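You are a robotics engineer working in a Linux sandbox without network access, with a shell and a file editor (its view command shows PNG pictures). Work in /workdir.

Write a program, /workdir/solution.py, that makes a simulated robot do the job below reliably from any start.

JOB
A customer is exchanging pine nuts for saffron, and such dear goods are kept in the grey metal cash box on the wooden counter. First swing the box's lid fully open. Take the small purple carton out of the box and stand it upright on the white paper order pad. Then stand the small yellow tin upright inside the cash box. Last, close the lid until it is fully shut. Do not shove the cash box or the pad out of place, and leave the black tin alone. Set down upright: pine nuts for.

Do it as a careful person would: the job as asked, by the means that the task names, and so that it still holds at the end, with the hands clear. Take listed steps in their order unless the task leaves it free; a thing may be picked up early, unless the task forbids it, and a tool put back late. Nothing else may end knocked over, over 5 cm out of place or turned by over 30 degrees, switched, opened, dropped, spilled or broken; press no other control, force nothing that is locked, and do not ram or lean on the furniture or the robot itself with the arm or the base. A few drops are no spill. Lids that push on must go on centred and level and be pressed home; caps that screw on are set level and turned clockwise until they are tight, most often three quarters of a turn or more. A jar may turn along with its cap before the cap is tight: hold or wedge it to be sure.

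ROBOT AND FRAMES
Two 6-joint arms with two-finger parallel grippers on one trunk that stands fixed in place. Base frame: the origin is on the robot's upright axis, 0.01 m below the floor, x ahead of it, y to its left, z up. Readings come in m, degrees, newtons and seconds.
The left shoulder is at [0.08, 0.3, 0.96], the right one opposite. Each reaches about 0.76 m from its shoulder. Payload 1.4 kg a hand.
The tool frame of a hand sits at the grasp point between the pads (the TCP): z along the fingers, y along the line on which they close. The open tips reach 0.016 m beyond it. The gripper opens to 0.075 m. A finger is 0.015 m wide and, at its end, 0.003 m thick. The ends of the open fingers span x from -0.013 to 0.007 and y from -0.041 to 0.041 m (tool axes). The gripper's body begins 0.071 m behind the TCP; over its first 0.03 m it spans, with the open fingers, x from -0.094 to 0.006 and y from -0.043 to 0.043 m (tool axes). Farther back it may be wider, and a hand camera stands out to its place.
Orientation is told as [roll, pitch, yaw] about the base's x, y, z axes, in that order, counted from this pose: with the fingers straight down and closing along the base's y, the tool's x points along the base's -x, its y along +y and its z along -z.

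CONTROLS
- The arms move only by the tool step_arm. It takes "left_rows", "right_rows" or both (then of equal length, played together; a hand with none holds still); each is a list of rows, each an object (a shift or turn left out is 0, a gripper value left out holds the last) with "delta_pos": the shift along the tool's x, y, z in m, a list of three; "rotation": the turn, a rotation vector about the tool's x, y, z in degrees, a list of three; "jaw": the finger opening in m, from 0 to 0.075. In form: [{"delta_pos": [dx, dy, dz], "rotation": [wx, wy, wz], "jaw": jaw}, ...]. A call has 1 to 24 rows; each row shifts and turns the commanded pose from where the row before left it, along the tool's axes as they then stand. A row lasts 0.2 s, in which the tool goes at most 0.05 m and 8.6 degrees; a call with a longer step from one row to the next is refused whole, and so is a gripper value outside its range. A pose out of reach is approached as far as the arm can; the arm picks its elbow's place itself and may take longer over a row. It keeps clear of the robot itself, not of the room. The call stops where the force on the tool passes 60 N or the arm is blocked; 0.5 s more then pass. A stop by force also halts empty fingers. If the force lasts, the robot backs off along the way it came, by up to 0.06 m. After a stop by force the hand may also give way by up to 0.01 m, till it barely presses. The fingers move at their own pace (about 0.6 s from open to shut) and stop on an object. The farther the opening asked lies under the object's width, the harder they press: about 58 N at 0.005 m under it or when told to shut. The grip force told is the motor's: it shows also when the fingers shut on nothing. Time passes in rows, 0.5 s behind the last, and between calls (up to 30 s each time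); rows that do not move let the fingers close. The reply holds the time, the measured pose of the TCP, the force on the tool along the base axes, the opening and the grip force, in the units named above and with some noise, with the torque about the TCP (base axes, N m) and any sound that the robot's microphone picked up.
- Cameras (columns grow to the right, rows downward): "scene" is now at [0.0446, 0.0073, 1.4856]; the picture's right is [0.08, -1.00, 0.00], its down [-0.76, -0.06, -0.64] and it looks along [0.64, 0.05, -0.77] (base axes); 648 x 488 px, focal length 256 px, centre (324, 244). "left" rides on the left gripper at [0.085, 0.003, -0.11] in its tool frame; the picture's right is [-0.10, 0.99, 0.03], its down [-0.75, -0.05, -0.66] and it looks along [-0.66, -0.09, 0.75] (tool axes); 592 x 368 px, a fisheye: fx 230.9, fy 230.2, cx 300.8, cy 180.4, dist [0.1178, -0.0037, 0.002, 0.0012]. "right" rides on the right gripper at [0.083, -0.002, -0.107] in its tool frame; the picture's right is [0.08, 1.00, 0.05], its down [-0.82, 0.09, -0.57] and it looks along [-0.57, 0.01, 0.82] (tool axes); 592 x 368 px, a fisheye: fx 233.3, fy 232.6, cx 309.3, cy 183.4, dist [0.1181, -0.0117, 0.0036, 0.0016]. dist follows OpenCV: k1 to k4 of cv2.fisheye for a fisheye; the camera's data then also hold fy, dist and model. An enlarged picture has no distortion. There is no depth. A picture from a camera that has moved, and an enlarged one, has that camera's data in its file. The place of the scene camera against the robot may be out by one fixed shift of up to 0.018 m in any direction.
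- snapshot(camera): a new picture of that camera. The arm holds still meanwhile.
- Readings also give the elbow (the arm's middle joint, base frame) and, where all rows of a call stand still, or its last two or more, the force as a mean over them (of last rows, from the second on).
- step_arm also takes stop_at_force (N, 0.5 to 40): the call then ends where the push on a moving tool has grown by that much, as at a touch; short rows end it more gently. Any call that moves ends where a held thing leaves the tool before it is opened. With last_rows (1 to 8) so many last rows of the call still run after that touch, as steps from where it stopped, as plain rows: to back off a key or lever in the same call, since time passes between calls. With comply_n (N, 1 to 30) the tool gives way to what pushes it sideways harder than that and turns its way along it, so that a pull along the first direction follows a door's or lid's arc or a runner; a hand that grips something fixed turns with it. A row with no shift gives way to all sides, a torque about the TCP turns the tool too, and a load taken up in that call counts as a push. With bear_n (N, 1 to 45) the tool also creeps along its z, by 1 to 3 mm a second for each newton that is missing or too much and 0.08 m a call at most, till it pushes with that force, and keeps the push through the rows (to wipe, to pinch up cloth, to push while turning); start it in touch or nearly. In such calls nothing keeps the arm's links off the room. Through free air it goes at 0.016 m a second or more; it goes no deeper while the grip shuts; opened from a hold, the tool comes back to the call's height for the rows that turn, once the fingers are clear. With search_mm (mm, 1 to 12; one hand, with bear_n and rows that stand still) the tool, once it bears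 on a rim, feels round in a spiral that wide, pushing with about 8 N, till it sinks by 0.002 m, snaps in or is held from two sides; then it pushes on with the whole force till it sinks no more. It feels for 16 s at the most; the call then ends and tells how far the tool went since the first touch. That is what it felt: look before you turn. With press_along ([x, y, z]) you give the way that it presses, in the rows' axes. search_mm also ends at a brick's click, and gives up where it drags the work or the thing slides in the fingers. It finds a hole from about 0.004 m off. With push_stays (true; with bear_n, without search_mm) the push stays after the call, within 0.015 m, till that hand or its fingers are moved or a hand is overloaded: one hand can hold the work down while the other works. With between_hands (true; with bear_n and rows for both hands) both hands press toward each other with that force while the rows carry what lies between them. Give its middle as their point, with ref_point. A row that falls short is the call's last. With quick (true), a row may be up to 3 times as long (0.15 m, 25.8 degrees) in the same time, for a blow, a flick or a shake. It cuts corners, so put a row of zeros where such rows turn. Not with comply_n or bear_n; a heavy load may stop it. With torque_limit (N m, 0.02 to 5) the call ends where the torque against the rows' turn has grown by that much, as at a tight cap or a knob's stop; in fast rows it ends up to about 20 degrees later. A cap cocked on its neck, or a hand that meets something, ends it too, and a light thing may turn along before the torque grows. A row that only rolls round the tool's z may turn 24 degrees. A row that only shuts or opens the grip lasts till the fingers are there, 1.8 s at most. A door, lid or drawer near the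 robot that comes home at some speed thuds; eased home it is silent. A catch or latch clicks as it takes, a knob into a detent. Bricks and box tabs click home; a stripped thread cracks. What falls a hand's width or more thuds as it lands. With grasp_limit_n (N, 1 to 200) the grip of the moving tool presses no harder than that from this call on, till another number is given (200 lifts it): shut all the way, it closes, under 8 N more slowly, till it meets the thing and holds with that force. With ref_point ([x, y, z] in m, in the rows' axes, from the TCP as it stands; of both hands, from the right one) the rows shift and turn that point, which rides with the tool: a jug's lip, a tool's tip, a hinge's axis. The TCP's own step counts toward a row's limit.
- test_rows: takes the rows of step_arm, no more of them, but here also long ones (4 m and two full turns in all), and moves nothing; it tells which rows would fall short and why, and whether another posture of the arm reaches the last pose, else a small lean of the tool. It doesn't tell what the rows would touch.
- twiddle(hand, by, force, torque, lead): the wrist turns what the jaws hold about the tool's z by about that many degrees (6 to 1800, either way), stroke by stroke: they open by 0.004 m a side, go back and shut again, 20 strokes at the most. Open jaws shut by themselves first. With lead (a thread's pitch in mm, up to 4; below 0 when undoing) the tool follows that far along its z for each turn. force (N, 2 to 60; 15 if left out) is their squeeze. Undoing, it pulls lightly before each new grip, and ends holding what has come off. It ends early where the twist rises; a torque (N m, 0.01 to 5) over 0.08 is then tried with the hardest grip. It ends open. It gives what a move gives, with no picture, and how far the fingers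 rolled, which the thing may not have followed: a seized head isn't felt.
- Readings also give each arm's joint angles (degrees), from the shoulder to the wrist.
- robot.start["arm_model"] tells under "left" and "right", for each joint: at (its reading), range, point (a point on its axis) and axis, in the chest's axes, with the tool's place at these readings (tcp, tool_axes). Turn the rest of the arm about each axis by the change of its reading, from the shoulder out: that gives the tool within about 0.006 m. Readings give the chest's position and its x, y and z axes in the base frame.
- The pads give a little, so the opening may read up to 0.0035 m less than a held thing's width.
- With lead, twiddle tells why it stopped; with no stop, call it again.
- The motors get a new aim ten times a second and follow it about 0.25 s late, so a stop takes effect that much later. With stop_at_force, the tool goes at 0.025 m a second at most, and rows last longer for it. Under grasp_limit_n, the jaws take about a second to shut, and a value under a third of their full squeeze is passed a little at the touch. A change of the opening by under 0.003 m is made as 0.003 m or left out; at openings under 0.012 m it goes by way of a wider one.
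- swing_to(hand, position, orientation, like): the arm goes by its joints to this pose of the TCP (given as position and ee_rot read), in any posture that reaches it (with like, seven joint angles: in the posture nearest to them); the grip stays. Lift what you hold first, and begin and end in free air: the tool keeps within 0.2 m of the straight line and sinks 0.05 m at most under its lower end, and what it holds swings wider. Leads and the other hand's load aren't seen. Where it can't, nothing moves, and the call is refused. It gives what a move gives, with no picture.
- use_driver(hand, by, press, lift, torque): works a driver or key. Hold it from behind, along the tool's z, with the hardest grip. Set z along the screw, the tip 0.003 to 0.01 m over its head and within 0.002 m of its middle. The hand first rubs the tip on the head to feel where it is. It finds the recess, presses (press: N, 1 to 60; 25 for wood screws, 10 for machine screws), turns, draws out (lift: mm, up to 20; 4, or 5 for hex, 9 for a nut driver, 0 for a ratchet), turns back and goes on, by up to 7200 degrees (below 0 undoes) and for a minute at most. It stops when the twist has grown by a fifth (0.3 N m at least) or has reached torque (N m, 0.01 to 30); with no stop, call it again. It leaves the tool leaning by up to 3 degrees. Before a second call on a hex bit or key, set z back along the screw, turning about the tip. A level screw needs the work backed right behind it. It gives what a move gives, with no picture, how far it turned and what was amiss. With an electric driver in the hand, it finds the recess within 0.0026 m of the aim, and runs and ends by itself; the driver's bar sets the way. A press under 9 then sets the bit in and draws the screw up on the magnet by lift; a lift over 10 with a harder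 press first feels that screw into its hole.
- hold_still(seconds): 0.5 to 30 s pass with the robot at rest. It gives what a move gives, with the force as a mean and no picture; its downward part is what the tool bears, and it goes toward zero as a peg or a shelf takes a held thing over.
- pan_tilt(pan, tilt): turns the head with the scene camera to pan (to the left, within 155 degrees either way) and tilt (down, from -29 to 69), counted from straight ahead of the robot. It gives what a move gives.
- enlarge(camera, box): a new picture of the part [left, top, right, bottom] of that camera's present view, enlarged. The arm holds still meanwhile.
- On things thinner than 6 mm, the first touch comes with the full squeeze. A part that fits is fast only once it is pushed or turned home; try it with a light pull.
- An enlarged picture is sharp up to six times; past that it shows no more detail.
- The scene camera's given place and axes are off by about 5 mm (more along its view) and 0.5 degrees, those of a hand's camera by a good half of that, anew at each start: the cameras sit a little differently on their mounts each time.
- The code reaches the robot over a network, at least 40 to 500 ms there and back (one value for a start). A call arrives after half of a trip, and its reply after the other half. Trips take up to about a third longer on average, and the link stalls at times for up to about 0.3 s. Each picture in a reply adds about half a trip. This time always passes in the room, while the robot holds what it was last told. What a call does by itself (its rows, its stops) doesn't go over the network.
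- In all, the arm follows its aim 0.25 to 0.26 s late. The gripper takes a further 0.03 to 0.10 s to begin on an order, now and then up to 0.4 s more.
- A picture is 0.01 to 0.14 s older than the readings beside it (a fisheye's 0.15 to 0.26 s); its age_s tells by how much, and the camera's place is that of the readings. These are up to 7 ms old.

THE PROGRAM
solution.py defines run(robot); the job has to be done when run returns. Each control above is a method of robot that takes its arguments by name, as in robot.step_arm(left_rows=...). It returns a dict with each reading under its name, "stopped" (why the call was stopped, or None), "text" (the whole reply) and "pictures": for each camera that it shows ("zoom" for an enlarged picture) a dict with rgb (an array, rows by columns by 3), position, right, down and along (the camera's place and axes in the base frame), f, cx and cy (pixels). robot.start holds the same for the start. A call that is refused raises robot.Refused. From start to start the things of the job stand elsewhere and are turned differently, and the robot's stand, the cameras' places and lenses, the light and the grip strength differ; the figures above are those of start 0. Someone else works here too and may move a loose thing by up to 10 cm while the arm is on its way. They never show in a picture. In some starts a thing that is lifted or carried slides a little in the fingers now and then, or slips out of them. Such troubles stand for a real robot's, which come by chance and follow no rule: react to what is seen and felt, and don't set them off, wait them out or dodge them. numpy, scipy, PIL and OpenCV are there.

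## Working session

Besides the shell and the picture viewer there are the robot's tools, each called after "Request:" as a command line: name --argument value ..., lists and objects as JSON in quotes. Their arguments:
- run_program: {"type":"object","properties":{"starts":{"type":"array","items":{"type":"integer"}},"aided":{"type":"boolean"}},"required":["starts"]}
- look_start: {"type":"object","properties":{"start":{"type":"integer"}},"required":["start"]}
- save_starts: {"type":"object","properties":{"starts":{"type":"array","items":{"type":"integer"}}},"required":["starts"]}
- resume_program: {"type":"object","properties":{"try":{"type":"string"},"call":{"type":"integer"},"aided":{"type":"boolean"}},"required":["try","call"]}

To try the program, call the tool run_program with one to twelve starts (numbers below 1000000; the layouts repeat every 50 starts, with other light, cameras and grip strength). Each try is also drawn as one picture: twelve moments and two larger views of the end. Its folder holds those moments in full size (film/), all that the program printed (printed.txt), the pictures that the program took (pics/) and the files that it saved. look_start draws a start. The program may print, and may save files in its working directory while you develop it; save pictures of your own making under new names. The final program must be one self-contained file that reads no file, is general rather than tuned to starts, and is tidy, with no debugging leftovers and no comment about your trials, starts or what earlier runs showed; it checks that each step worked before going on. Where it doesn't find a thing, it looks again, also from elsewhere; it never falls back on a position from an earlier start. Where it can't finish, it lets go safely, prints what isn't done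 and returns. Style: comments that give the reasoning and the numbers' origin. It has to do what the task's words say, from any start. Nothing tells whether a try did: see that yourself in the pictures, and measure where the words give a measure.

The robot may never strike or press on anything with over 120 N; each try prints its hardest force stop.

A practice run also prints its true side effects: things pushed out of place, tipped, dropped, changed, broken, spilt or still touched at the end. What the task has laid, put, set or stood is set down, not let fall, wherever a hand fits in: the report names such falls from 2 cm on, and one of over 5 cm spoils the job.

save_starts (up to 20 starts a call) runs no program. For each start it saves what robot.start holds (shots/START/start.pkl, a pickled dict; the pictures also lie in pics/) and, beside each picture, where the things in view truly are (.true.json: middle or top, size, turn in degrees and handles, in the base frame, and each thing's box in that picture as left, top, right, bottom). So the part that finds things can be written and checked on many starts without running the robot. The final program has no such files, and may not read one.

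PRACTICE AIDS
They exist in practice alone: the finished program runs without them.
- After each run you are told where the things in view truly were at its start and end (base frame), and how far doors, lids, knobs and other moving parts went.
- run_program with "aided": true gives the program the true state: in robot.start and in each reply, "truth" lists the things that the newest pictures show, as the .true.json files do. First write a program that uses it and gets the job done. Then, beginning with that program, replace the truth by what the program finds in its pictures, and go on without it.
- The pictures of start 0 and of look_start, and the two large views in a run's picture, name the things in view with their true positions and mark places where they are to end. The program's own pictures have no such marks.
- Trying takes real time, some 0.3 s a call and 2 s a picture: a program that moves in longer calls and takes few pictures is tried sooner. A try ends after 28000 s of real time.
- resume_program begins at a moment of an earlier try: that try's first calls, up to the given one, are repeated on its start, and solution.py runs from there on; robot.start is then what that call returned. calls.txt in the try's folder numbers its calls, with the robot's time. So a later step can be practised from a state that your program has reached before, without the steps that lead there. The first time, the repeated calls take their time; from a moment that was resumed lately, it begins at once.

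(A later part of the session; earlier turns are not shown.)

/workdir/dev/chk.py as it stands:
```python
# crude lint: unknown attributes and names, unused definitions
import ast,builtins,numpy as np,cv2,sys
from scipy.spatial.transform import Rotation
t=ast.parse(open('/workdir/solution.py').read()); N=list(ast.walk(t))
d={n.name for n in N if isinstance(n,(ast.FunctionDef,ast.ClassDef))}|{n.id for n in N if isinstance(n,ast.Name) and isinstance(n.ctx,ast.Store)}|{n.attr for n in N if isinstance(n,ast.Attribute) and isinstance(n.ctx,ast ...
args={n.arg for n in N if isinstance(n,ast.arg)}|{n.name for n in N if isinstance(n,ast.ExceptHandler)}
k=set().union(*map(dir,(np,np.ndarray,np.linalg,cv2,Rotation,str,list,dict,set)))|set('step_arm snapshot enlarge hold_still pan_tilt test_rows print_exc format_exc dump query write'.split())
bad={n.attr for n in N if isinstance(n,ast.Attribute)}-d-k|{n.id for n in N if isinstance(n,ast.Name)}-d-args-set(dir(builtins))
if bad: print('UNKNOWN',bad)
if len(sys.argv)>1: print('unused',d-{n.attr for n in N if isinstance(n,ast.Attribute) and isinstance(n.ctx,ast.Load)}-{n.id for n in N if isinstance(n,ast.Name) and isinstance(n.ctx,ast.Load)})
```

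```bash
cd /workdir; ls; ls src dev; wc -l src/*.py dev/*.py; cat dev/build.sh
```

```text
dev
pics
runs
shots
solution.py
src
start0
dev:
build.sh
chk.py
dbg.py
dyn.py
e1.py
g.sh
kin.py
l.sh
lay.py
ld.py
lib0.py
m2.py
mk.py
mont.py
p1.py
p2.py
p3.py
p4.py
p5.py
p6.py
p7.py
p8.py
p9.py
see.py
t1.py
t10.py
t11.py
t12.py
t13.py
t14.py
t15.py
t16.py
t17.py
t18.py
t19.py
t2.py
t20.py
t21.py
t22.py
t23.py
t24.py
t25.py
t26.py
t27.py
t28.py
t3.py
t4.py
t5.py
t6.py
t7.py
t8.py
t9.py
tab.py
v.py
w.py
x_arc.py
x_flick.py
x_hold.py
x_lock.py
x_look.py

src:
a_base.py
b_see.py
c_arm.py
d_head.py
e_lid.py
f_carry.py
g_job.py
    57 src/a_base.py
   317 src/b_see.py
   197 src/c_arm.py
    51 src/d_head.py
   238 src/e_lid.py
   227 src/f_carry.py
    92 src/g_job.py
    10 dev/chk.py
    37 dev/dbg.py
    37 dev/dyn.py
    29 dev/e1.py
    26 dev/kin.py
    10 dev/lay.py
     3 dev/ld.py
   112 dev/lib0.py
     6 dev/m2.py
     4 dev/mk.py
    16 dev/mont.py
    24 dev/p1.py
    29 dev/p2.py
    11 dev/p3.py
    19 dev/p4.py
    18 dev/p5.py
    16 dev/p6.py
    19 dev/p7.py
    29 dev/p8.py
    20 dev/p9.py
    21 dev/see.py
    23 dev/t1.py
    12 dev/t10.py
    41 dev/t11.py
     9 dev/t12.py
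    15 dev/t13.py
    19 dev/t14.py
    15 dev/t15.py
    13 dev/t16.py
    24 dev/t17.py
    14 dev/t18.py
    11 dev/t19.py
    11 dev/t2.py
    13 dev/t20.py
    13 dev/t21.py
     9 dev/t22.py
    13 dev/t23.py
    10 dev/t24.py
    23 dev/t25.py
    12 dev/t26.py
    11 dev/t27.py
    15 dev/t28.py
    10 dev/t3.py
    22 dev/t4.py
    13 dev/t5.py
    26 dev/t6.py
    38 dev/t7.py
    11 dev/t8.py
    30 dev/t9.py
    17 dev/tab.py
    10 dev/v.py
     7 dev/w.py
    15 dev/x_arc.py
    25 dev/x_flick.py
    39 dev/x_hold.py
    18 dev/x_lock.py
    14 dev/x_look.py
  2296 total
cd /workdir; cat src/[a-z]_*.py $1 dev/dbg.py > solution.py; python dev/chk.py
```

```bash
cd /workdir; cat src/a_base.py src/c_arm.py
```

```text
from collections import namedtuple
from itertools import product

import cv2
import numpy as np
from scipy.ndimage import gaussian_filter1d, map_coordinates
from scipy.optimize import least_squares
from scipy.spatial.transform import Rotation

UP = np.array([0.0, 0.0, 1.0])
COUNTER = 0.90              # a shop counter's usual height; each hand corrects it by sight and touch


class Failure(Exception):
    """A step that cannot be finished."""


# ---------------------------------------------------------------- geometry

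def unit(vector):
    vector = np.asarray(vector, float)
    return vector / np.linalg.norm(vector)


def rotvec(matrix):
    return Rotation.from_matrix(matrix).as_rotvec(degrees=True)


def from_rotvec(degrees):
    return cv2.Rodrigues(np.radians(degrees))[0]


def turn(axis, degrees):
    return from_rotvec(unit(axis) * degrees)


def level(heading):
    """The level unit vector with this heading (degrees left of straight ahead)."""
    return np.array([np.cos(np.radians(heading)), np.sin(np.radians(heading)), 0])


def heading_of(vector):
    return np.degrees(np.arctan2(vector[1], vector[0]))


def wrap(degrees, period=360):
    return (degrees + period / 2) % period - period / 2


def ramp(values, zero, one):
    return np.clip((values - zero) / (one - zero), 0, 1)


def grid(xs, ys, zs):
    return np.array(list(product(xs, ys, zs)), float)


# ---------------------------------------------------------------- arms

OPEN = 0.075                # widest opening of the jaws
TIP = 0.016                 # the fingertips lie this far beyond the TCP
HAND_DOWN = np.diag([-1.0, 1.0, -1.0])


def hand_axes(heading, tilt, roll=0):
    """Tool axes with the fingers raised by tilt from straight down toward heading.

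    With no roll the jaws close level and the camera hangs under the hand; with
    a roll of 90 degrees either way one finger lies above the other.
    """
    return turn(UP, heading) @ turn([0, 1, 0], -tilt) @ HAND_DOWN @ turn(UP, roll)


def hand_gap(points, position, axes, opening):
    """How far a hand stays from the points; the parts behind the fingers count 1 cm larger than they are."""
    local = (points - position) @ axes
    x, y, back = local[:, 0], abs(local[:, 1]), -local[:, 2]
    half_width = np.interp(back, (-TIP, 0.02, 0.07, 0.11, 0.14), (0.003, 0.011, 0.035, 0.035, 0.02)) + opening / 2
    bulge = np.interp(back, (-TIP, 0.02, 0.06), (0.013, 0.035, 0.104))
    body = np.max([-TIP - back, back - 0.28, y - half_width, x - 0.007, -x - bulge], axis=0)
    camera = np.linalg.norm([x - np.clip(x, 0, 0.085), y, back - 0.115], axis=0) - 0.03
    return min(body.min(), camera.min())


class Arm:
    """One arm: its kinematics, the pose it was told (aim) and the pose it reads."""

    # Lengths and joint ranges as robot.start["arm_model"] gives them. The elbow
    # is straight at 13.75 degrees and is kept 5 degrees short of that.
    SHOULDER, UPPER, FORE, WRIST, KINK = 0.02, 0.264, 0.2522, 0.074, 13.75
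    TOOL = np.array([0.044, 0.0, 0.1663])
    LOWEST = np.array([-100, -60, 19, -88, -88, -118])
    HIGHEST = np.array([100, 100, 175, 88, 88, 118])
    # N m per radian: the motors' torque against the joints' lag behind the aim.
    STIFFNESS = np.array([80, 80, 80, 10, 10, 10])

    def __init__(self, robot, side):
        self.robot, self.side = robot, side
        self.outward = 1 if side == "left" else -1
        self.base = np.array([0.06, 0.3 * self.outward, 0.96])
        self.home = np.array([*(self.base + [0.22, 0.13 * self.outward, 0.16]), 30 * self.outward, 30])
        self.heard = ""
        # Where this arm finds things, less where the head camera sees them.
        self.offset = self.doubted_offset = np.zeros(3)
        self.read(robot.start)
        self.aim, self.aim_axes = self.position, self.axes

    def read(self, reply):
        self.position = np.array(reply[f"{self.side}_position"])
        self.axes = Rotation.from_euler("xyz", reply[f"{self.side}_ee_rot"], degrees=True).as_matrix() @ HAND_DOWN
        self.width = reply[f"{self.side}_width"]
        self.heard += "".join(line for line in reply["text"].splitlines() if line.startswith("heard"))

    def joints(self, position, axes):
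        """The joint angles for a pose of the TCP; the elbow loses a degree for each mm out of reach."""
        wrist = position - axes @ self.TOOL - self.base
        out, across = level(heading_of(wrist)), level(heading_of(wrist) + 90)
        thumb, fingers = axes[:, 0], axes[:, 2]
        link = unit(fingers - (fingers @ across) * across)
        square = np.cross(across, link)
        far, high = (wrist - self.WRIST * link) @ out - self.SHOULDER, wrist[2] - self.WRIST * link[2]
        stretch = (far ** 2 + high ** 2 - self.UPPER ** 2 - self.FORE ** 2) / (2 * self.UPPER * self.FORE)
        bend = np.arccos(max(stretch, -1)) if stretch < 1 else 2.25 * (1 - stretch)
        shoulder = heading_of((high, far)) - heading_of((self.UPPER + self.FORE * np.cos(bend),
                                                         self.FORE * np.sin(bend)))
        elbow = np.degrees(bend) + self.KINK
        return np.array([heading_of(wrist), shoulder, elbow,
                         heading_of((link[2], link @ out)) % 360 - shoulder - elbow,
                         np.degrees(np.arcsin(fingers @ across)),
                         heading_of((square @ thumb, np.cross(square, thumb) @ fingers))])

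    def pose(self, joints):
        """The pose of the TCP at these joint angles."""
        out, across = level(joints[0]), level(joints[0] + 90)
        upper, fore, link = (turn(across, angle) @ UP for angle in np.cumsum(joints[1:4]) - [0, self.KINK, 0])
        square = np.cross(across, link)
        fingers = turn(square, -joints[4]) @ link
        thumb = turn(fingers, joints[5]) @ square
        axes = np.column_stack([thumb, np.cross(fingers, thumb), fingers])
        wrist = self.base + self.SHOULDER * out + self.UPPER * upper + self.FORE * fore + self.WRIST * link
        return wrist + axes @ self.TOOL, axes

    def bearing_of(self, point):
        return heading_of(point - self.base)

    def slack(self, poses):
        """How many degrees the joints stay from their limits in all of the poses."""
        joints = np.array([self.joints(*pose) for pose in poses])
        return np.minimum(joints - self.LOWEST, self.HIGHEST - joints).min()

    def pushing(self, position, axes, force):
        """The aim at which the soft joints exert a force while the hand stays in this pose."""
        joints = self.joints(position, axes)
        levers = np.array([self.pose(joints + step)[0] - self.pose(joints)[0] for step in 0.01 * np.eye(6)])
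        return self.pose(joints + np.degrees(levers @ force / np.radians(0.01) / self.STIFFNESS))

    def follow(self, poses, step=0.03, jaw=None, **options):
        """Lead the aim through the poses, step metres a row. False if the robot stopped the move."""
        poses = [(self.reachable(position, axes, 0), axes) for position, axes in poses]
        if self.slack(poses) < -1.5:
            say("range", np.array([self.joints(*pose) for pose in poses]))
            raise Failure(f"the {self.side} arm cannot reach that far")
        rows, longest_turn = [], 25.5 if options.get("quick") else 8
        for position, axes in poses:
            start, start_axes = self.aim, self.aim_axes
            whole_turn = rotvec(start_axes.T @ axes)
            count = int(max(np.linalg.norm(position - start) / step, np.linalg.norm(whole_turn) / longest_turn)) + 1
            for done in range(count):
                now = start_axes @ from_rotvec(whole_turn * done / count)
                rows.append({"delta_pos": ((position - start) @ now / count).tolist(),
                             "rotation": (whole_turn / count).tolist(),
                             **({} if jaw is None else {"jaw": float(jaw)})})
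            self.aim, self.aim_axes = position, axes
        for first in range(0, len(rows), 24):
            reply = self.robot.step_arm(**{f"{self.side}_rows": rows[first:first + 24]}, **options)
            self.read(reply)
            if reply["stopped"]:
                self.aim, self.aim_axes = self.position, self.axes
                return False
        return True

    def move(self, position, axes=None, **options):
        return self.follow([(position, self.aim_axes if axes is None else axes)], **options)

    def shift(self, by, **options):
        return self.move(self.aim + by, **options)

    def set_jaws(self, opening, **options):
        return self.move(self.aim, jaw=opening, **options)

    def settle(self, position, tolerance, along):
        """Work off the joints' friction until the hand reads the position along some directions."""
        for _ in range(10):
            miss = along.T @ along @ (position - self.position)
            distance = np.linalg.norm(miss)
            if distance < tolerance or (self.aim - self.position) @ miss > 0.016 * distance:
                break
            self.shift(unit(miss) * np.clip(distance, 1.8 * tolerance, 0.006))

    def reachable(self, position, axes, spare=2):
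        """The position, drawn toward the shoulder until the elbow has some degrees to spare."""
        while self.joints(position, axes)[2] < self.LOWEST[2] + spare:
            position = position - 0.001 * level(self.bearing_of(position))
        return position

    def lower(self, target, steer=0.0):
        """Creep down to the target's height; False if the hand is held up before.

        The force reading drowns in the joints' friction, but the position is
        steady to 0.1 mm: at a touch the hand stays behind its aim, and 8 mm of
        that press with 1 to 2 N.
        """
        top, lags = self.position[2], [self.position[2] - self.aim[2]]
        while self.position[2] > target[2] + 0.002:
            step = np.clip(steer * (target - self.position), -0.004, 0.004) * [1, 1, 0] - 0.004 * UP
            stuck = self.position[2] > top - 0.003 and self.aim[2] > top - 0.008
            moved = self.move(self.reachable(self.aim + step, self.aim_axes))
            # At first the joints stick, until the aim leads by some mm.
            lags = [*([] if stuck else lags), self.position[2] - self.aim[2]]
            if not moved or lags[-1] - min(lags[-6:]) > 0.012:
                say("held up", np.array(lags) * 1000)
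                return False
        say("lowered", np.array(lags) * 1000)
        return True

    def travel(self, position, axes, **options):
        """Go to a pose through free air, by the joints, never lower than the lower end."""
        start, end = self.joints(self.aim, self.aim_axes), self.joints(position, axes)
        floor = min(self.aim[2], position[2])
        poses = [self.pose(joints) for joints in np.linspace(start, end, int(abs(end - start).max() / 6) + 2)[1:]]
        done = self.follow([(np.maximum(point, [-9, -9, floor]), turned) for point, turned in poses], **options)
        # Friction accounts for 1 cm at most. Beyond that the robot has cut the move short and
        # taken the pose it reached as its aim.
        if np.linalg.norm(self.aim - self.position) > 0.02:
            self.aim, self.aim_axes = self.position, self.axes
            return False
        return done

    def park(self):
        """Rise clear of the counter and swing out of the head camera's sight."""
        position = self.home[:3]
        if self.aim[2] < position[2] - 0.06:
            heading = heading_of(self.aim - self.base)
            risen = self.aim - 0.02 * level(heading) + (position[2] - 0.04 - self.aim[2]) * UP
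            # High up the wrist cannot keep the fingers pointing down.
            self.move(risen, self.aim_axes if self.slack([(risen, self.aim_axes)]) > 0 else hand_axes(heading, 30))
        self.travel(position, hand_axes(*self.home[3:]), step=0.045)

    def look(self):
        # A hand camera's picture is up to 0.26 s older than its pose: let the arm come to rest.
        self.read(self.robot.hold_still(seconds=0.5))
        return View(self.robot.snapshot(camera=self.side)["pictures"][self.side])
```

```bash
cd /workdir; cat src/e_lid.py
```

```text
# ---------------------------------------------------------------- the lid

class Lid:
    """One hand's work on the lid, with one finger above the other and the camera toward the other arm.

    The lid's catch holds more than the box weighs, and the shut box offers
    nothing to hold it down by. So the lower finger flicks the lip upward: the
    box's inertia opens the catch, and the lid comes to lie on the finger.
    """

    RIM = 0.170             # from the hinge to the lid's front wall
    DEPTH = 0.029           # from the lid's rim to the inside of its top
    # From gentle to the longest quick row: the stroke up and ahead (m), the wrist's turn and the lid's angle after it.
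    FLICKS = ((0.10, 0.005, 10, 25), (0.125, 0.005, 10, 30), (0.137, 0.012, 11, 31), (0.148, 0.02, 12, 32))

    def __init__(self, arms, head, box):
        self.arms, self.head = arms, head
        # The box as the head sees it, and as the working arm's own readings place it.
        self.seen = self.box = box
        self.ahead = level(box.heading)
        self.arm, self.skew = arms[0], 0
        self.nudge = 0.0

    def directions(self, angle):
        """Along the lid away from the hinge, and the way in which it opens."""
        swing = turn(level(self.box.heading + 90), angle)
        return swing @ -self.ahead, swing @ UP

    def rim(self, angle, inward=0.0):
        return self.box.at(Box.HINGE) + (self.RIM * self.box.scale - inward) * self.directions(angle)[0]

    def hand(self, point, tilt=80, deep=0.0, opening=OPEN):
        """The pose that has the lower fingertip so deep beyond the point."""
        outward = self.arm.outward
        axes = hand_axes(self.box.heading + self.skew, tilt, -90 * outward)
        return point - axes @ [0, outward * opening / 2, TIP - deep], axes

    def stretched(self, point, tilt, *fingers):
        """The same with the wrist lowered as far as the reach demands."""
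        while tilt < 103 and self.arm.joints(*self.hand(point, tilt, *fingers))[2] < Arm.LOWEST[2] + 6:
            tilt += 1
        position, axes = self.hand(point, tilt, *fingers)
        return self.arm.reachable(position, axes, 3), axes

    def before(self, height, gap=0.0):
        """In front of the shut box; heights count from the lid's rim."""
        return self.hand(self.rim(0) - gap * self.ahead + height * UP)

    def bearing(self, angle, pose, inward=0.0):
        """The aim that bears the lid's weight, 2.3 N at the rim and none at 75 degrees, where it balances."""
        outward, opening = self.directions(angle)
        return self.arm.pushing(*pose, 2.3 * np.cos(np.radians(angle + 15)) * opening - inward * outward)

    def lifting(self, angle, forward=0.0):
        """The lip lies on the fingertip. From 35 degrees on, a growing push slides the finger in under the rim."""
        point = self.rim(angle) + 0.008 * UP + forward * self.ahead
        return self.bearing(angle, self.stretched(point, np.interp(angle, (40, 70), (80, 65))),
                            np.interp(angle, (35, 70), (0.7, 4)))

    def hooking(self, angle, deep, pull=0.0, below=0.0, opening=OPEN):
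        """The lower finger lies so deep under the lid's front wall, flat from 80 degrees on, and pulls it outward."""
        tilt = np.interp(angle, (0, 30, 62, 80, Box.STOP), (53, 82, 100, 100, 80))
        return self.bearing(angle, self.stretched(self.rim(angle, 0.003 + below), tilt, deep, opening), -pull)

    def has_room(self, tin):
        """Choose the arm and the way it comes to the lock; False if the tin stands in that way."""
        def room():
            return min(hand_gap(tin.points(), *self.before(-0.035, gap), OPEN) for gap in (0, 0.025, 0.05)) > 0.02

        def ease(choice):
            self.arm, self.skew = choice
            slack = self.arm.slack([self.before(-0.04, 0.06), self.before(0.07, 0.06), self.lifting(40),
                                    self.hooking(62, 0.02, 3), self.hooking(3, -0.04)])
            bend = abs(self.arm.joints(*self.before(0))[4])
            position, axes = self.stretched(self.rim(Box.STOP), 80, 0.02)
            short = max((self.hand(self.rim(Box.STOP), 103, 0.02)[0] - position) @ self.ahead, 0)
            return (4 * min(slack, 8) - 0.5 * max(bend, 25) - abs(self.skew) - 30 * axes[2, 2] - 2000 * short
                    + 12 * room())

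        self.arm, self.skew = max(product(self.arms, (-15, -8, 0, 8, 15)), key=ease)
        say("lid plan", self.arm.side, self.skew, room())
        return room()

    def sight_lock(self, reach):
        """How far to the side and upward of its place the hand's camera sees the lock, or None."""
        view, lock = self.arm.look(), self.box.lock()
        score, seen = lock.best_shift(view, Lock.colour(view), np.array([level(lock.heading + 90), UP]), reach)
        note("lock", view, seen, score)
        say("lock shift", (seen.foot - lock.foot) * 1000, score)
        return seen.foot - lock.foot if score > Lock.least_score else None

    def aim_at_lock(self, reach):
        shift = self.sight_lock(reach)
        if shift is not None:
            self.box = self.box.moved(shift)

    def touch_wall(self, gap):
        """Creep up to the box. It slides at less force than the arm feels, but the head sees it move by 0.6 mm."""
        arm, wall = self.arm, self.before(-0.022)[0]
        arm.move(*self.before(-0.022, gap))
        edge = self.head.rear_edge(self.seen)
        for _ in range(round((gap + 0.05) / 0.004)):
            arm.shift(0.004 * self.ahead)
            nudge = np.correlate(self.head.rear_edge(self.seen), edge, "full").argmax() - len(edge) + 1
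            if nudge >= 3:
                say("touched", nudge * 0.2, (arm.position - wall) * 1000)
                self.box = self.box.moved((arm.position - wall) @ self.ahead * self.ahead)
                self.nudge += 0.0002 * nudge
                return
        raise Failure("the finger does not meet the cash box")

    def get_under_lip(self):
        """Put the fingertip against the wall, as low as the hand's body clears the counter."""
        arm = self.arm
        arm.travel(*self.before(0.07, 0.05), jaw=OPEN)
        arm.move(*self.before(-0.005, 0.05))
        self.aim_at_lock(0.05)
        for gap in (0.04, 0.015, 0.015):
            self.touch_wall(gap)
            touch, lead = arm.position, (arm.aim - arm.position) @ self.ahead
            arm.move(*self.before(-0.03, 0.025), step=0.01)
            # With the distance known the sighting gives the true height: was it the wall, not the lip?
            self.aim_at_lock(0.024)
            say("touch height", (touch - self.before(0)[0])[2])
            if -0.036 < (touch - self.before(0)[0])[2] < -0.006:
                break
        start = self.before(-0.035)[0]
        arm.move(start - 0.02 * self.ahead, step=0.01)
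        arm.settle(start, 0.002, UP[None])
        say("before ready", lead * 1000)
        arm.shift((0.019 + lead) * self.ahead, step=0.005)
        say("ready", (arm.position - start) * 1000)

    def flick(self, rise, advance, pitch, angle):
        """False if the catch held, so that the whole box rose and had to be set down again."""
        arm = self.arm
        top = arm.aim + rise * UP + advance * self.ahead, turn(level(self.box.heading + 90), pitch) @ arm.aim_axes
        # The lip draws back as it rises, and the lagging hand has to be sent well after it.
        arm.follow([top, self.lifting(angle, 0.012)], step=0.15, quick=True)
        say("FLICK", rise, pitch, (arm.position - arm.aim) * 1000)
        for forward in (0.008, -0.002):
            arm.move(*self.lifting(angle, forward))
            shift = self.sight_lock(0.05)
            if shift is not None and shift[2] < 0.045:
                return True
        arm.follow([self.lifting(lower) for lower in np.linspace(angle, 0, 8)], step=0.008)
        arm.move(*self.before(-0.015, 0.003), step=0.008)
        return False

    def swing_up(self, start):
        """Lead the lid right to its stop; falling there, it could throw the box over.

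        The finger's friction brakes it. A pinch this deep would jam and lever the box about.
        """
        arm, deep = self.arm, self.DEPTH * self.box.scale
        arm.follow([self.lifting(angle, 0.004) for angle in np.linspace(start + 4, 66, 8)], step=0.01)
        say("under", (arm.position - arm.aim) * 1000)
        arm.move(*self.hooking(60, deep, below=0.015), step=0.01)
        say("inside", (arm.position - arm.aim) * 1000)
        for angles in ((62, 65), (71, 74), (78, 82), (86, 89), (92, 95), (98, 101), (104,)):
            arm.follow([self.hooking(angle, deep, 2.5) for angle in angles], step=0.005)
            say("arc", angles[-1], (arm.position - arm.aim) * 1000)
        arm.move(*self.hooking(Box.STOP - 2, deep, below=0.025), step=0.005)
        say("let go")

    def withdraw(self):
        arm = self.arm
        backs = [(arm.aim - back * arm.aim_axes[:, 2], arm.aim_axes) for back in (0.015, 0.03, 0.045, 0.06)]
        arm.follow([(arm.aim, arm.aim_axes), *(pose for pose in backs if arm.slack([pose]) > 0)], step=0.015)
        arm.park()

    def open(self, strength):
        """One try; True if the head then sees the lid standing open."""
        lock = self.head.lock_of(self.seen)
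        self.get_under_lip()
        self.arm.heard = ""
        if self.flick(*self.FLICKS[strength]) and "click" not in self.arm.heard:
            self.swing_up(self.FLICKS[strength][-1])
        self.withdraw()
        pushed = self.head.lock_of(self.seen) - lock
        say("pushed", pushed * 1000)
        self.seen = self.seen.moved(pushed)
        self.box = self.box.moved(pushed - self.nudge * self.ahead)
        return self.head.sees_lid_up(self.seen)

    def pinch(self, deep):
        """Take the open lid by its front wall; the lower finger goes first, so that it lies flat."""
        arm = self.arm
        arm.travel(*self.hooking(Box.STOP, -0.05, below=0.025), jaw=OPEN)
        arm.move(*self.hooking(Box.STOP, deep, below=0.025), step=0.008)
        for opening in (OPEN, 0.055, 0.035, 0.02):
            arm.move(*self.hooking(Box.STOP, deep, 1, opening=opening), jaw=opening, step=0.008, grasp_limit_n=20)
        arm.set_jaws(0)
        say("pinched", arm.width, (arm.position - arm.aim) * 1000)

    def let_down(self, deep):
        """Draw the lid past its balance, let it ride down on the lower finger and slip that out."""
        arm = self.arm
        for angles in ((103, 101), (98, 95), (91, 87), range(82, 59, -5)):
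            arm.follow([self.hooking(angle, deep, 0.5, opening=0.012) for angle in angles], step=0.004, jaw=0)
            say("pull", angles[-1], arm.width, (arm.position - arm.aim) * 1000)
        for opening in (0.035, 0.055, OPEN):
            arm.move(*self.hooking(58, deep, opening=opening), jaw=opening, step=0.008)
        arm.follow([self.hooking(angle, 0.017) for angle in range(54, 3, -5)], step=0.01)
        say("low")
        arm.move(*self.hooking(2, -0.04), step=0.004)
        say("out", arm.heard)
        arm.park()

    def press(self):
        """Push on the lid's front until the aim lies 4 cm under it, which takes 5 to 10 N."""
        arm = self.arm
        spot = self.box.at((-0.06, 0, Box.size[2]))
        axes = hand_axes(arm.bearing_of(spot), 50)
        arm.travel(arm.reachable(spot + 0.06 * UP, axes), axes, jaw=0.03)
        arm.follow([(arm.reachable(spot + height * UP, axes), axes) for height in (0.02, -0.04)], step=0.01)
        say("pressed")
        arm.move(arm.reachable(spot + 0.07 * UP, axes))
        arm.park()

    def close(self):
        arm, across = self.arm, level(self.box.heading + 90)
        # Where the fingers would have to point upward to reach the lip, take the rim nearer to the arm.
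        for _ in range(2):
            if self.hooking(Box.STOP, 0.024)[1][2, 2] > 0.09:
                self.box = self.box.moved(0.045 * np.sign((arm.base - self.box.foot) @ across) * across)
                say("aside")
        for deep in (0.024, 0.032, 0.04, 0.05):
            arm.heard = ""
            self.pinch(deep)
            self.let_down(deep)
            if not self.head.sees_lid_up(self.seen):
                if "click" not in arm.heard:
                    self.press()
                return
        raise Failure("the lid does not come down")
```

```bash
cd /workdir; cat dev/x_hold.py; cat dev/dbg.py
```

```text
PUSH,DOWN,YB=16,0.6,0.018
def wrench(arm, position, axes, force, torque=np.zeros(3)):
    joints = arm.joints(position, axes); p0, R0 = arm.pose(joints); tau = []; torque=torque+np.cross(0.014*axes[:,2],force)
    for step in 0.01*np.eye(6):
        p, R = arm.pose(joints+step); tau.append(((p-p0)@force + np.radians(rotvec(R@R0.T))@torque)/np.radians(0.01))
    return arm.pose(np.clip(joints+np.degrees(np.array(tau)/arm.STIFFNESS),arm.LOWEST,arm.HIGHEST))
def locate(lid):
    arm=lid.arm; arm.travel(*lid.before(0.07, 0.05), jaw=OPEN); arm.move(*lid.before(-0.005, 0.05)); lid.aim_at_lock(0.05)
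    lid.touch_wall(0.04); arm.move(*lid.before(-0.03, 0.025), step=0.01); lid.aim_at_lock(0.024)
def pic(job,box,tag):
    v=job.head.close_up(box.at((-0.07,0.06,0.05)),0.45); note(tag,v,None,0)
def run(robot):
    job=Job(robot); job.right.park(); job.left.park(); box=job.find(Box); A,B=job.left,job.right
    la,lb=Lid(job.arms,job.head,box),Lid(job.arms,job.head,box); la.arm,la.skew,lb.arm,lb.skew=A,-10,B,5
    u,v=level(box.heading),level(box.heading+90)
    locate(la); A.move(*la.before(0.07,0.05))
    ax=hand_axes(box.heading-45,61); tip=la.box.at((-0.050,0.127,0.048)); pa=tip-ax@[0,OPEN/2,TIP]
    A.travel(pa+0.04*v+0.09*UP-0.01*u,ax); A.move(pa+0.025*v-0.005*u,ax); A.settle(pa,0.002,np.array([u,UP]))
    locate(lb)
    bx=hand_axes(box.heading+lb.skew,84,90); pb=lb.rim(0)+0.006*UP+YB*v-TIP*bx[:,2]
    B.move(pb-0.02*u,bx,jaw=0.03,step=0.01); B.settle(pb,0.0015,UP[None]); B.shift(((pb-B.aim)@u+0.0)*u,step=0.005); say('at lip',(B.position-pb)*1000)
    B.set_jaws(0,grasp_limit_n=200); say('lip',B.width,(B.position-pb)*1000,B.joints(pb,bx)); pb=B.position; bx=B.axes
    for i in range(4): A.shift(-0.008*v,step=0.005); say('A at',(A.position-pa)*1000)
    pa=pa+((A.position-pa)@v)*v; note('A',A.look(),None,0)
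    for P in np.linspace(0,PUSH,7)[1:]:
        A.move(*wrench(A,pa,ax,-P*v,np.cross(OPEN/2*ax[:,1],-P*v)),step=0.008); B.move(*wrench(B,pb,bx,P*v),step=0.008)
        say('P',P,(A.position-pa)*1000,(B.position-pb)*1000,B.width)
    D=0.7*P; A.move(*wrench(A,pa,ax,-P*v-D*UP,np.cross(OPEN/2*ax[:,1],-P*v-D*UP)),step=0.008); say('D',D,(A.position-pa)*1000)
    A.look(); note('A',View(robot.enlarge(camera='left',box=[160,70,400,220])['pictures']['zoom']),None,0); B.heard=''
    for L in (4,6,8,9,10,11,12,13,14,15,16,17,18,19,20,22,24):
        B.move(*wrench(B,pb,bx,P*v+L*UP,0.07*L*v+0.03*L*u),step=0.008); F,M=felt(B)
        say('L',L,(A.position-pa)*1000,(B.position-pb)*1000,B.width,'F',F,'M',np.round(M,1))
        if _T['cash box lid']['now']>2 or _T['cash box']['tilt']>4 or B.width<0.003: break
    pic(job,box,'L'); print('RES L',L,_state()[:50],B.width)
def felt(arm):
    q=arm.joints(arm.position,arm.axes); p0,R0=arm.pose(q); J=[]
    for step in 0.01*np.eye(6):
        p,R=arm.pose(q+step); J.append(np.r_[p+0.014*R[:,2]-p0-0.014*R0[:,2],np.radians(rotvec(R@R0.T))]/np.radians(0.01))
    w=np.linalg.solve(J,np.radians(arm.joints(arm.aim,arm.aim_axes)-q)*arm.STIFFNESS); return w[:3],w[3:]


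import pickle as _pk, traceback as _tb
np.set_printoptions(precision=3, suppress=True, linewidth=200)
_OUT, _T, _N, _LOG = [], {}, [0], []
def _state():
    l, b = _T.get('cash box lid'), _T.get('cash box')
    if not l or not b: return ''
    _T.setdefault('_b0', b); d = (np.array(b['centre']) - _T['_b0']['centre']) * 1000
    s = f"lid {l['now']} box {d[0]:.0f},{d[1]:.0f} y{b['yaw'] - _T['_b0']['yaw']:.0f} t{b['tilt']}"
    for n in ('saffron carton', 'pine nut tin'):
        if n in _T:
            t = _T[n]; k = (t['centre'], t['tilt'], t['yaw'])
            if _T.get('_' + n) != k: s += f" {n.split()[-1]} {t['centre']} t{t['tilt']} y{t['yaw']:.0f}"
            _T['_' + n] = k
    return s
def say(*a):
    _LOG.append(f'#{_N[0]} ' + ' '.join(str(np.round(x, 3 if abs(x).max() < 2 else 1)) if isinstance(x, np.ndarray) else f'{x:.4g}' if isinstance(x, float) else str(x) for x in a) + ' || ' + _state())
def note(tag, view, thing, score):
    _OUT.append(dict(tag=tag, picture=view.picture, grey=view.grey, n=_N[0], truth=dict(_T), thing=thing and (type(thing).__name__, thing.foot, thing.heading, thing.scale)))
    if thing: say('see', tag, thing.foot, float(thing.heading), float(thing.scale), 'score', float(score))
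class _Wrap:
    def __init__(s, robot): s.robot, s.start, s.Refused = robot, robot.start, robot.Refused; s.take(robot.start)
    def take(s, r): _T.update({t['name']: t for t in r.get('truth', []) if 'centre' in t})
    def __getattr__(s, name):
        def f(**kw):
            r = getattr(s.robot, name)(**kw); _N[0] += 1; s.take(r)
            h = [l for l in r['text'].splitlines() if l.startswith('heard')]
            if r.get('stopped') or h: say('!!', r.get('stopped'), h)
            return r
        return f
_run = run
def run(robot):
    try: _run(_Wrap(robot))
    except Exception as e: print(repr(e)); _LOG.append(_tb.format_exc())
    finally:
        say('end'); _pk.dump(_OUT, open('out.pkl', 'wb')); open('log.txt', 'w').write('\n'.join(_LOG) + '\n')
```

```bash
cd /workdir; cat src/b_see.py src/d_head.py
```

```text
# ---------------------------------------------------------------- pictures

def densest(samples, start, width):
    """The densest spot of a cloud of samples near start (mean shift)."""
    spot = np.array(start, float)
    for factor in (3, 2, 2, 1, 1, 1, 1):
        weight = np.exp(-0.5 * (((samples - spot) / (factor * width)) ** 2).sum(1)) + 1e-30
        spot = weight @ samples / weight.sum()
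    return spot


class View:
    """A picture with its camera and with colours that the light does not change.

    red = ln(R/G) and yellow = ln(G/B) are counted from the picture's commonest
    tint, which is the grey of wall, box and robot. On that scale the wood lies
    near (0.24, 0.30), the tin's label near (0.16, 0.6) and the carton near
    (0.43, -0.4).
    """

    def __init__(self, picture, whole=None):
        self.picture = picture
        self.eye = np.array(picture["position"], float)
        self.axes = np.column_stack([picture[name] for name in ("right", "down", "along")])
        # The offset of 6 grey levels keeps the grain of dark parts from looking coloured.
        log = np.log(cv2.GaussianBlur(picture["rgb"].astype(np.float32), (0, 0), 0.7) + 6)
        tint = log[..., :2] - log[..., 1:]
        self.grey = whole.grey if whole else densest(tint[::3, ::3][log[::3, ::3, 1] > 3], (0, 0), 0.04)
        self.red, self.yellow = np.moveaxis(tint - self.grey, 2, 0)
        self.wood = ramp(np.minimum(self.red / 0.24, self.yellow / 0.30), 0.15, 0.75)
        wooden = self.wood >= 0.8 * self.wood.max()
        self.wood_tint = whole.wood_tint if whole else densest(tint[wooden][::9] - self.grey, (0.24, 0.30), 0.04)
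        self.light = log.mean(2) - np.percentile(log.mean(2)[wooden], 60)

    def pixels(self, points):
        camera = self.picture
        x, y, z = np.moveaxis((points - self.eye) @ self.axes, -1, 0)
        if camera.get("model") == "fisheye":
            radius = np.hypot(x, y) + 1e-12
            angle = np.arctan2(radius, z)
            scale = angle * np.polyval([*camera["dist"][::-1], 1], angle ** 2) / radius
        else:
            scale = 1 / np.maximum(z, 1e-3)
        return camera["cx"] + camera["f"] * x * scale, camera["cy"] + camera.get("fy", camera["f"]) * y * scale

    def sample(self, image, points, outside=0.0):
        columns, rows = self.pixels(points)
        return map_coordinates(image, [rows, columns], order=1, cval=outside)


class Screen:
    """The plane through a point that faces an eye; outlines are compared on it, in metres."""

    def __init__(self, eye, point):
        self.eye, self.point = eye, point
        self.distance = np.linalg.norm(point - eye)
        self.normal = unit(point - eye)
        across = unit(np.cross(self.normal, UP))
        self.axes = np.array([across, np.cross(across, self.normal)])

    def flat(self, points):
        rays = points - self.eye
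        return rays @ self.axes.T * (self.distance / (rays @ self.normal))[..., None]

    def solid(self, flat):
        return self.point + flat @ self.axes

    def hull(self, points):
        flat = self.flat(points)
        return flat[cv2.convexHull(flat.astype(np.float32), returnPoints=False)[:, 0]]


def along_outline(polygon, count):
    """Evenly spaced points on a counter-clockwise polygon, and the outward normals there."""
    sides = np.roll(polygon, -1, 0) - polygon
    lengths = np.linalg.norm(sides, axis=1) + 1e-12
    ends = np.cumsum(lengths)
    at = (np.arange(count) + 0.5) / count * ends[-1]
    side = np.searchsorted(ends, at)
    forward = sides[side] / lengths[side, None]
    points = polygon[side] + forward * (at - ends[side] + lengths[side])[:, None]
    return points, forward[:, ::-1] * [1, -1]


def beyond_outline(polygon, points):
    """Signed distance of points from a counter-clockwise polygon (outside is positive)."""
    sides = np.roll(polygon, -1, 0) - polygon
    offsets = points[:, None] - polygon
    share = np.clip((offsets * sides).sum(2) / ((sides ** 2).sum(1) + 1e-18), 0, 1)
    gaps = np.linalg.norm(offsets - share[..., None] * sides, axis=2)
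    outward = np.sign(offsets[..., 0] * sides[:, 1] - offsets[..., 1] * sides[:, 0])
    return (gaps * outward)[np.arange(len(points)), gaps.argmin(1)]


def rounded_rectangle(half_x, half_y, radius, height):
    angles = np.radians([corner + step for corner in (0, 90, 180, 270) for step in (1, 30, 60, 89)])
    cos, sin = np.cos(angles), np.sin(angles)
    return np.column_stack([np.sign(cos) * (half_x - radius) + radius * cos,
                            np.sign(sin) * (half_y - radius) + radius * sin,
                            np.full(len(angles), height)])


# ---------------------------------------------------------------- things

class Thing:
    """An upright thing: the middle of its foot, its heading and its size against the usual one.

    A kind of thing gives its shape and its colour. The usual sizes only start
    the fit; place, heading and size all come from the pictures.
    """

    headings = (0,)
    least_score = 0.4

    def __init__(self, foot, heading=0.0, scale=1.0):
        self.foot, self.heading, self.scale = np.array(foot, float), heading, scale

    def moved(self, shift):
        return type(self)(self.foot + shift, self.heading, self.scale)

    def at(self, local):
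        """A point of the usual-size shape in the base frame."""
        return self.foot + self.scale * np.asarray(local) @ turn(UP, self.heading).T

    def covers(self, points, margin=0.0):
        """Whether the points lie over the thing's footprint, by at least the margin."""
        local = (points - self.foot) @ turn(UP, self.heading)
        return bool((abs(local[..., :2]) < np.multiply(self.size[:2], self.scale / 2) - margin).all())

    @property
    def height(self):
        return self.size[2] * self.scale

    @property
    def middle(self):
        return self.foot + UP * self.height / 2

    def points(self):
        return self.at(grid(np.linspace(-0.5, 0.5, 3), np.linspace(-0.5, 0.5, 5), (0, 0.5, 1)) * self.size)

    def outline(self, screen):
        return screen.hull(self.points())

    def doubt(self, view):
        """What speaks against a match, beyond its colour."""
        return 0.0

    def best_shift(self, view, image, directions, reach):
        """Slide the outline along two directions to where it is fullest of the thing's colour."""
        screen = Screen(view.eye, self.middle)
        rim, normals = along_outline(self.outline(screen), 36)
        step = min(self.size[:2]) / 12
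        centre = rim.mean(0)
        inside, outside = np.vstack([rim - step * normals, (rim[::2] + centre) / 2]), rim + 1.5 * step * normals
        # The upper part counts more, since the box's wall may hide the lower one.
        weights = 1 + (inside[:, 1] - centre[1]) / np.ptp(rim[:, 1])
        steps = np.arange(-(reach // step), reach // step + 1) * step
        shifts = np.stack(np.meshgrid(steps, steps), -1).reshape(-1, 2) @ directions
        scores = (view.sample(image, screen.solid(inside) + shifts[:, None]) @ weights / weights.sum()
                  - view.sample(image, screen.solid(outside) + shifts[:, None]).mean(1))
        return scores.max(), self.moved(shifts[scores.argmax()])

    def edges(self, view, image, reach):
        """Points in space on the rays where the thing's colour ends, near its outline."""
        screen = Screen(view.eye, self.middle)
        rim, normals = along_outline(self.outline(screen), 120)
        offsets = np.linspace(-1.5, 1.5, 61) * reach
        lines = rim[:, None] + offsets[:, None] * normals[:, None]
        profiles = view.sample(image, screen.solid(lines), outside=np.nan)
        seen = ~np.isnan(profiles).any(1)
        profiles = gaussian_filter1d(np.nan_to_num(profiles), 0.7, axis=0, mode="wrap")
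        fall = -gaussian_filter1d(profiles, 2.5, axis=1, order=1, mode="nearest")
        best = (fall * np.exp(-0.5 * (offsets / (1.5 * reach)) ** 2)).argmax(1)
        before = np.arange(len(offsets)) < best[:, None]
        drop = (profiles * before).max(1) - np.where(before, 1, profiles).min(1)
        return screen.solid(lines[np.arange(len(rim)), best][seen & (drop > 0.45)])

    def fitted(self, view, image, freedom):
        """Fit the outline to the colour's edges.

        freedom is how far x, y, z, heading and scale may plausibly be off.
        Returns the fitted thing and the share of its outline that was seen.
        """
        start, freedom = np.array([*self.foot, self.heading, self.scale]), np.array(freedom)
        screen = Screen(view.eye, self.middle)
        noise = max(0.0006, 0.5 * screen.distance / view.picture["f"])

        def varied(change):
            values = start + change * freedom
            return type(self)(values[:3], *values[3:])

        def misfit(change):
            gaps = beyond_outline(varied(change).outline(screen), edges) / noise
            # Stray edges count little (Cauchy), and neighbouring points err together (0.3).
            return np.r_[0.3 * np.sign(gaps) * np.sqrt(np.log1p((gaps / slack) ** 2)) * slack, change]

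        change = np.zeros(5)
        for part in (1, 0.7, 0.4, 0.3):
            reach = max(part * min(self.size[:2]) / 6, 2.5 * noise)
            slack = max(1, reach / noise / 4)
            edges = screen.flat(varied(change).edges(view, image, reach))
            if len(edges) < 15:
                return self, 0.0
            change = least_squares(misfit, change, diff_step=1e-3, max_nfev=15).x
        gaps = beyond_outline(varied(change).outline(screen), edges)
        return varied(change), (abs(gaps) < 3 * noise).sum() / 120


class Box(Thing):
    """The shut cash box. Its own x runs from the lock to the hinge, its y to the left."""

    name = "cash box"
    size = (0.168, 0.250, 0.087)
    headings = range(-45, 46, 5)
    HINGE = np.array([0.0855, 0, 0.055])
    STOP = 105

    def lock(self):
        return Lock(self.at((-0.088, 0, 0.020)), self.heading, self.scale)

    def opened(self):
        """Points on the walls and on the lid at its stop."""
        walls = along_outline(rounded_rectangle(0.082, 0.123, 0.002, 0)[:, :2], 100)[0]
        lid = grid(np.linspace(-0.09, 0.08, 15), np.linspace(-0.127, 0.127, 21), (self.HINGE[2], self.size[2]))
        return self.at([*((x, y, z) for x, y in walls for z in (0, 0.03, self.HINGE[2])),
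                        *(self.HINGE + (lid - self.HINGE) @ turn([0, 1, 0], self.STOP).T)])

    def points(self):
        x, y, z = self.size
        return self.at(np.vstack([rounded_rectangle(x / 2, y / 2, 0.008, 0.012),
                                  rounded_rectangle(x / 2, y / 2, 0.008, z - 0.010),
                                  rounded_rectangle(x / 2 - 0.010, y / 2 - 0.010, 0.008, z)]))

    @staticmethod
    def colour(view):
        return (1 - view.wood) * ramp(view.light, -0.55, -0.25)


class Pad(Thing):
    name = "order pad"
    size = (0.090, 0.127, 0.008)
    headings = range(-90, 90, 10)

    @staticmethod
    def colour(view):
        """White paper, or the red strip that binds it."""
        return np.maximum(ramp(view.light, 0.15, 0.65) * (1 - view.wood), ramp(view.red - view.yellow, 0.2, 0.5))

    def doubt(self, view):
        """Unlike other white or red patches, the pad has wood all round it."""
        ring = along_outline(rounded_rectangle(0.06, 0.08, 0.01, 0)[:, :2], 40)[0]
        return 0.5 * (1 - view.sample(view.wood, self.at(np.pad(ring, ((0, 0), (0, 1))))).mean())


class Carton(Thing):
    name = "purple carton"
    size = (0.035, 0.066, 0.060)
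    headings = range(-90, 90, 15)
    least_score = 0.25
    squeeze = 10

    def holds(self):
        """The headings from which a hand can take it, each with the width between the jaws."""
        return [(self.heading + 90 * quarter, self.size[1 - quarter % 2] * self.scale) for quarter in range(4)]

    @staticmethod
    def colour(view):
        return ramp(np.minimum(view.red, -view.yellow), 0.05, 0.25) * ramp(view.red, 0.95, 0.75)


class Tin(Thing):
    name = "yellow tin"
    size = (0.046, 0.046, 0.0595)
    squeeze = 25

    def holds(self):
        return [(heading, self.size[0] * self.scale) for heading in range(-105, 106, 15)]

    @staticmethod
    def colour(view):
        """Yellower for its redness than the wood, whose own hue changes with the light."""
        hue = np.clip(view.wood_tint[1] / max(view.wood_tint[0], 0.1), 1.15, 1.8)
        return ramp(view.yellow - hue * np.maximum(view.red, 0.08), 0.06, 0.18)

    def outline(self, screen):
        """The near side of the label; the metal top and rims have no colour of their own."""
        radius, towards = self.size[0] * self.scale / 2, screen.eye - self.foot
        spread = np.arccos(min(radius / np.hypot(*towards[:2]), 0.9))
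        angles = np.arctan2(towards[1], towards[0]) + np.linspace(-spread, spread, 15)
        arc = self.foot + radius * np.column_stack([np.cos(angles), np.sin(angles), 0 * angles])
        return screen.flat(np.vstack([arc + 0.07 * self.height * UP, arc[::-1] + 0.93 * self.height * UP]))


class Lock(Thing):
    """The shiny disc in the middle of the box's front wall, just under the lid's lip. It mirrors the wood."""

    size = (0.020, 0.020, 0.020)

    @staticmethod
    def colour(view):
        return ramp(view.red + view.yellow, 0.12, 0.4)

    def points(self):
        radius = self.size[2] / 2
        return self.at(rounded_rectangle(radius, radius, radius, 0)[:, ::-1] + [0, 0, radius])


def search(view, kind):
    """The best match for a kind of thing on the part of the counter that the arms reach, or None."""
    image = kind.colour(view)
    spots = grid(np.arange(0.33, 0.8, 0.12), np.arange(-0.5, 0.35, 0.12), [COUNTER])
    matches = [kind(spot, heading).best_shift(view, image, np.eye(3)[:2], 0.06)
               for spot in spots for heading in kind.headings]
    score, thing = max(matches, key=lambda match: match[0] - match[1].doubt(view))
    return thing if score > kind.least_score else None


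# ---------------------------------------------------------------- the head camera

class Head:
    """The scene camera. It has no depth, so it places things as if the counter were COUNTER high."""

    def __init__(self, robot):
        self.robot = robot
        self.view = None

    def look(self, pan=-8, tilt=50):
        self.robot.pan_tilt(pan=pan, tilt=tilt)
        self.view = View(self.robot.snapshot(camera="scene")["pictures"]["scene"])

    def close_up(self, point, width):
        """An enlarged picture that is so many metres wide at the point."""
        view = self.view
        rows, columns = view.light.shape
        half = np.array([1, rows / columns]) * view.picture["f"] * width / 2 / np.linalg.norm(point - view.eye)
        middle = np.clip(view.pixels(point), half, [columns, rows] - half)
        box = [int(edge) for edge in (*(middle - half), *(middle + half))]
        return View(self.robot.enlarge(camera="scene", box=box)["pictures"]["zoom"], view)

    def find(self, kind):
        """The thing in the present view, or None."""
        thing = search(self.view, kind)
        if thing is None:
            return None
        near = self.close_up(thing.middle, max(kind.size) + 0.25)
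        thing, share = thing.fitted(near, kind.colour(near), (0.02, 0.02, 1e-5, 10, 0.04))
        note(kind.name, near, thing, share)
        return thing if share > 0.25 else None

    def rear_edge(self, box):
        """The change of colour across the shut box's rear edge, in steps of 0.2 mm, where no arm hides it."""
        strip = box.at(grid(np.arange(0.05, 0.13, 0.0002), np.linspace(-0.11, -0.04, 40), [Box.size[2]]))
        view = self.close_up(strip.mean(0), 0.3)
        return gaussian_filter1d(view.sample(Box.colour(view), strip).reshape(-1, 40).mean(1), 4, order=1)

    def sees_lid_up(self, box):
        """The lid rests only shut or at its stop, and there it hides the wood behind the box."""
        self.look()
        strip = box.at(grid(np.linspace(0.11, 0.14, 6), np.linspace(-0.1, -0.03, 12), [Box.size[2]]))
        say("wood behind", self.view.sample(self.view.wood, strip).mean())
        return self.view.sample(self.view.wood, strip).mean() < 0.4

    def lock_of(self, box):
        """Where the lock is; it shows whether the lid is up or down."""
        view = self.close_up(box.lock().middle, 0.3)
        return box.lock().best_shift(view, Lock.colour(view), np.eye(3)[:2], 0.04)[1].foot
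```

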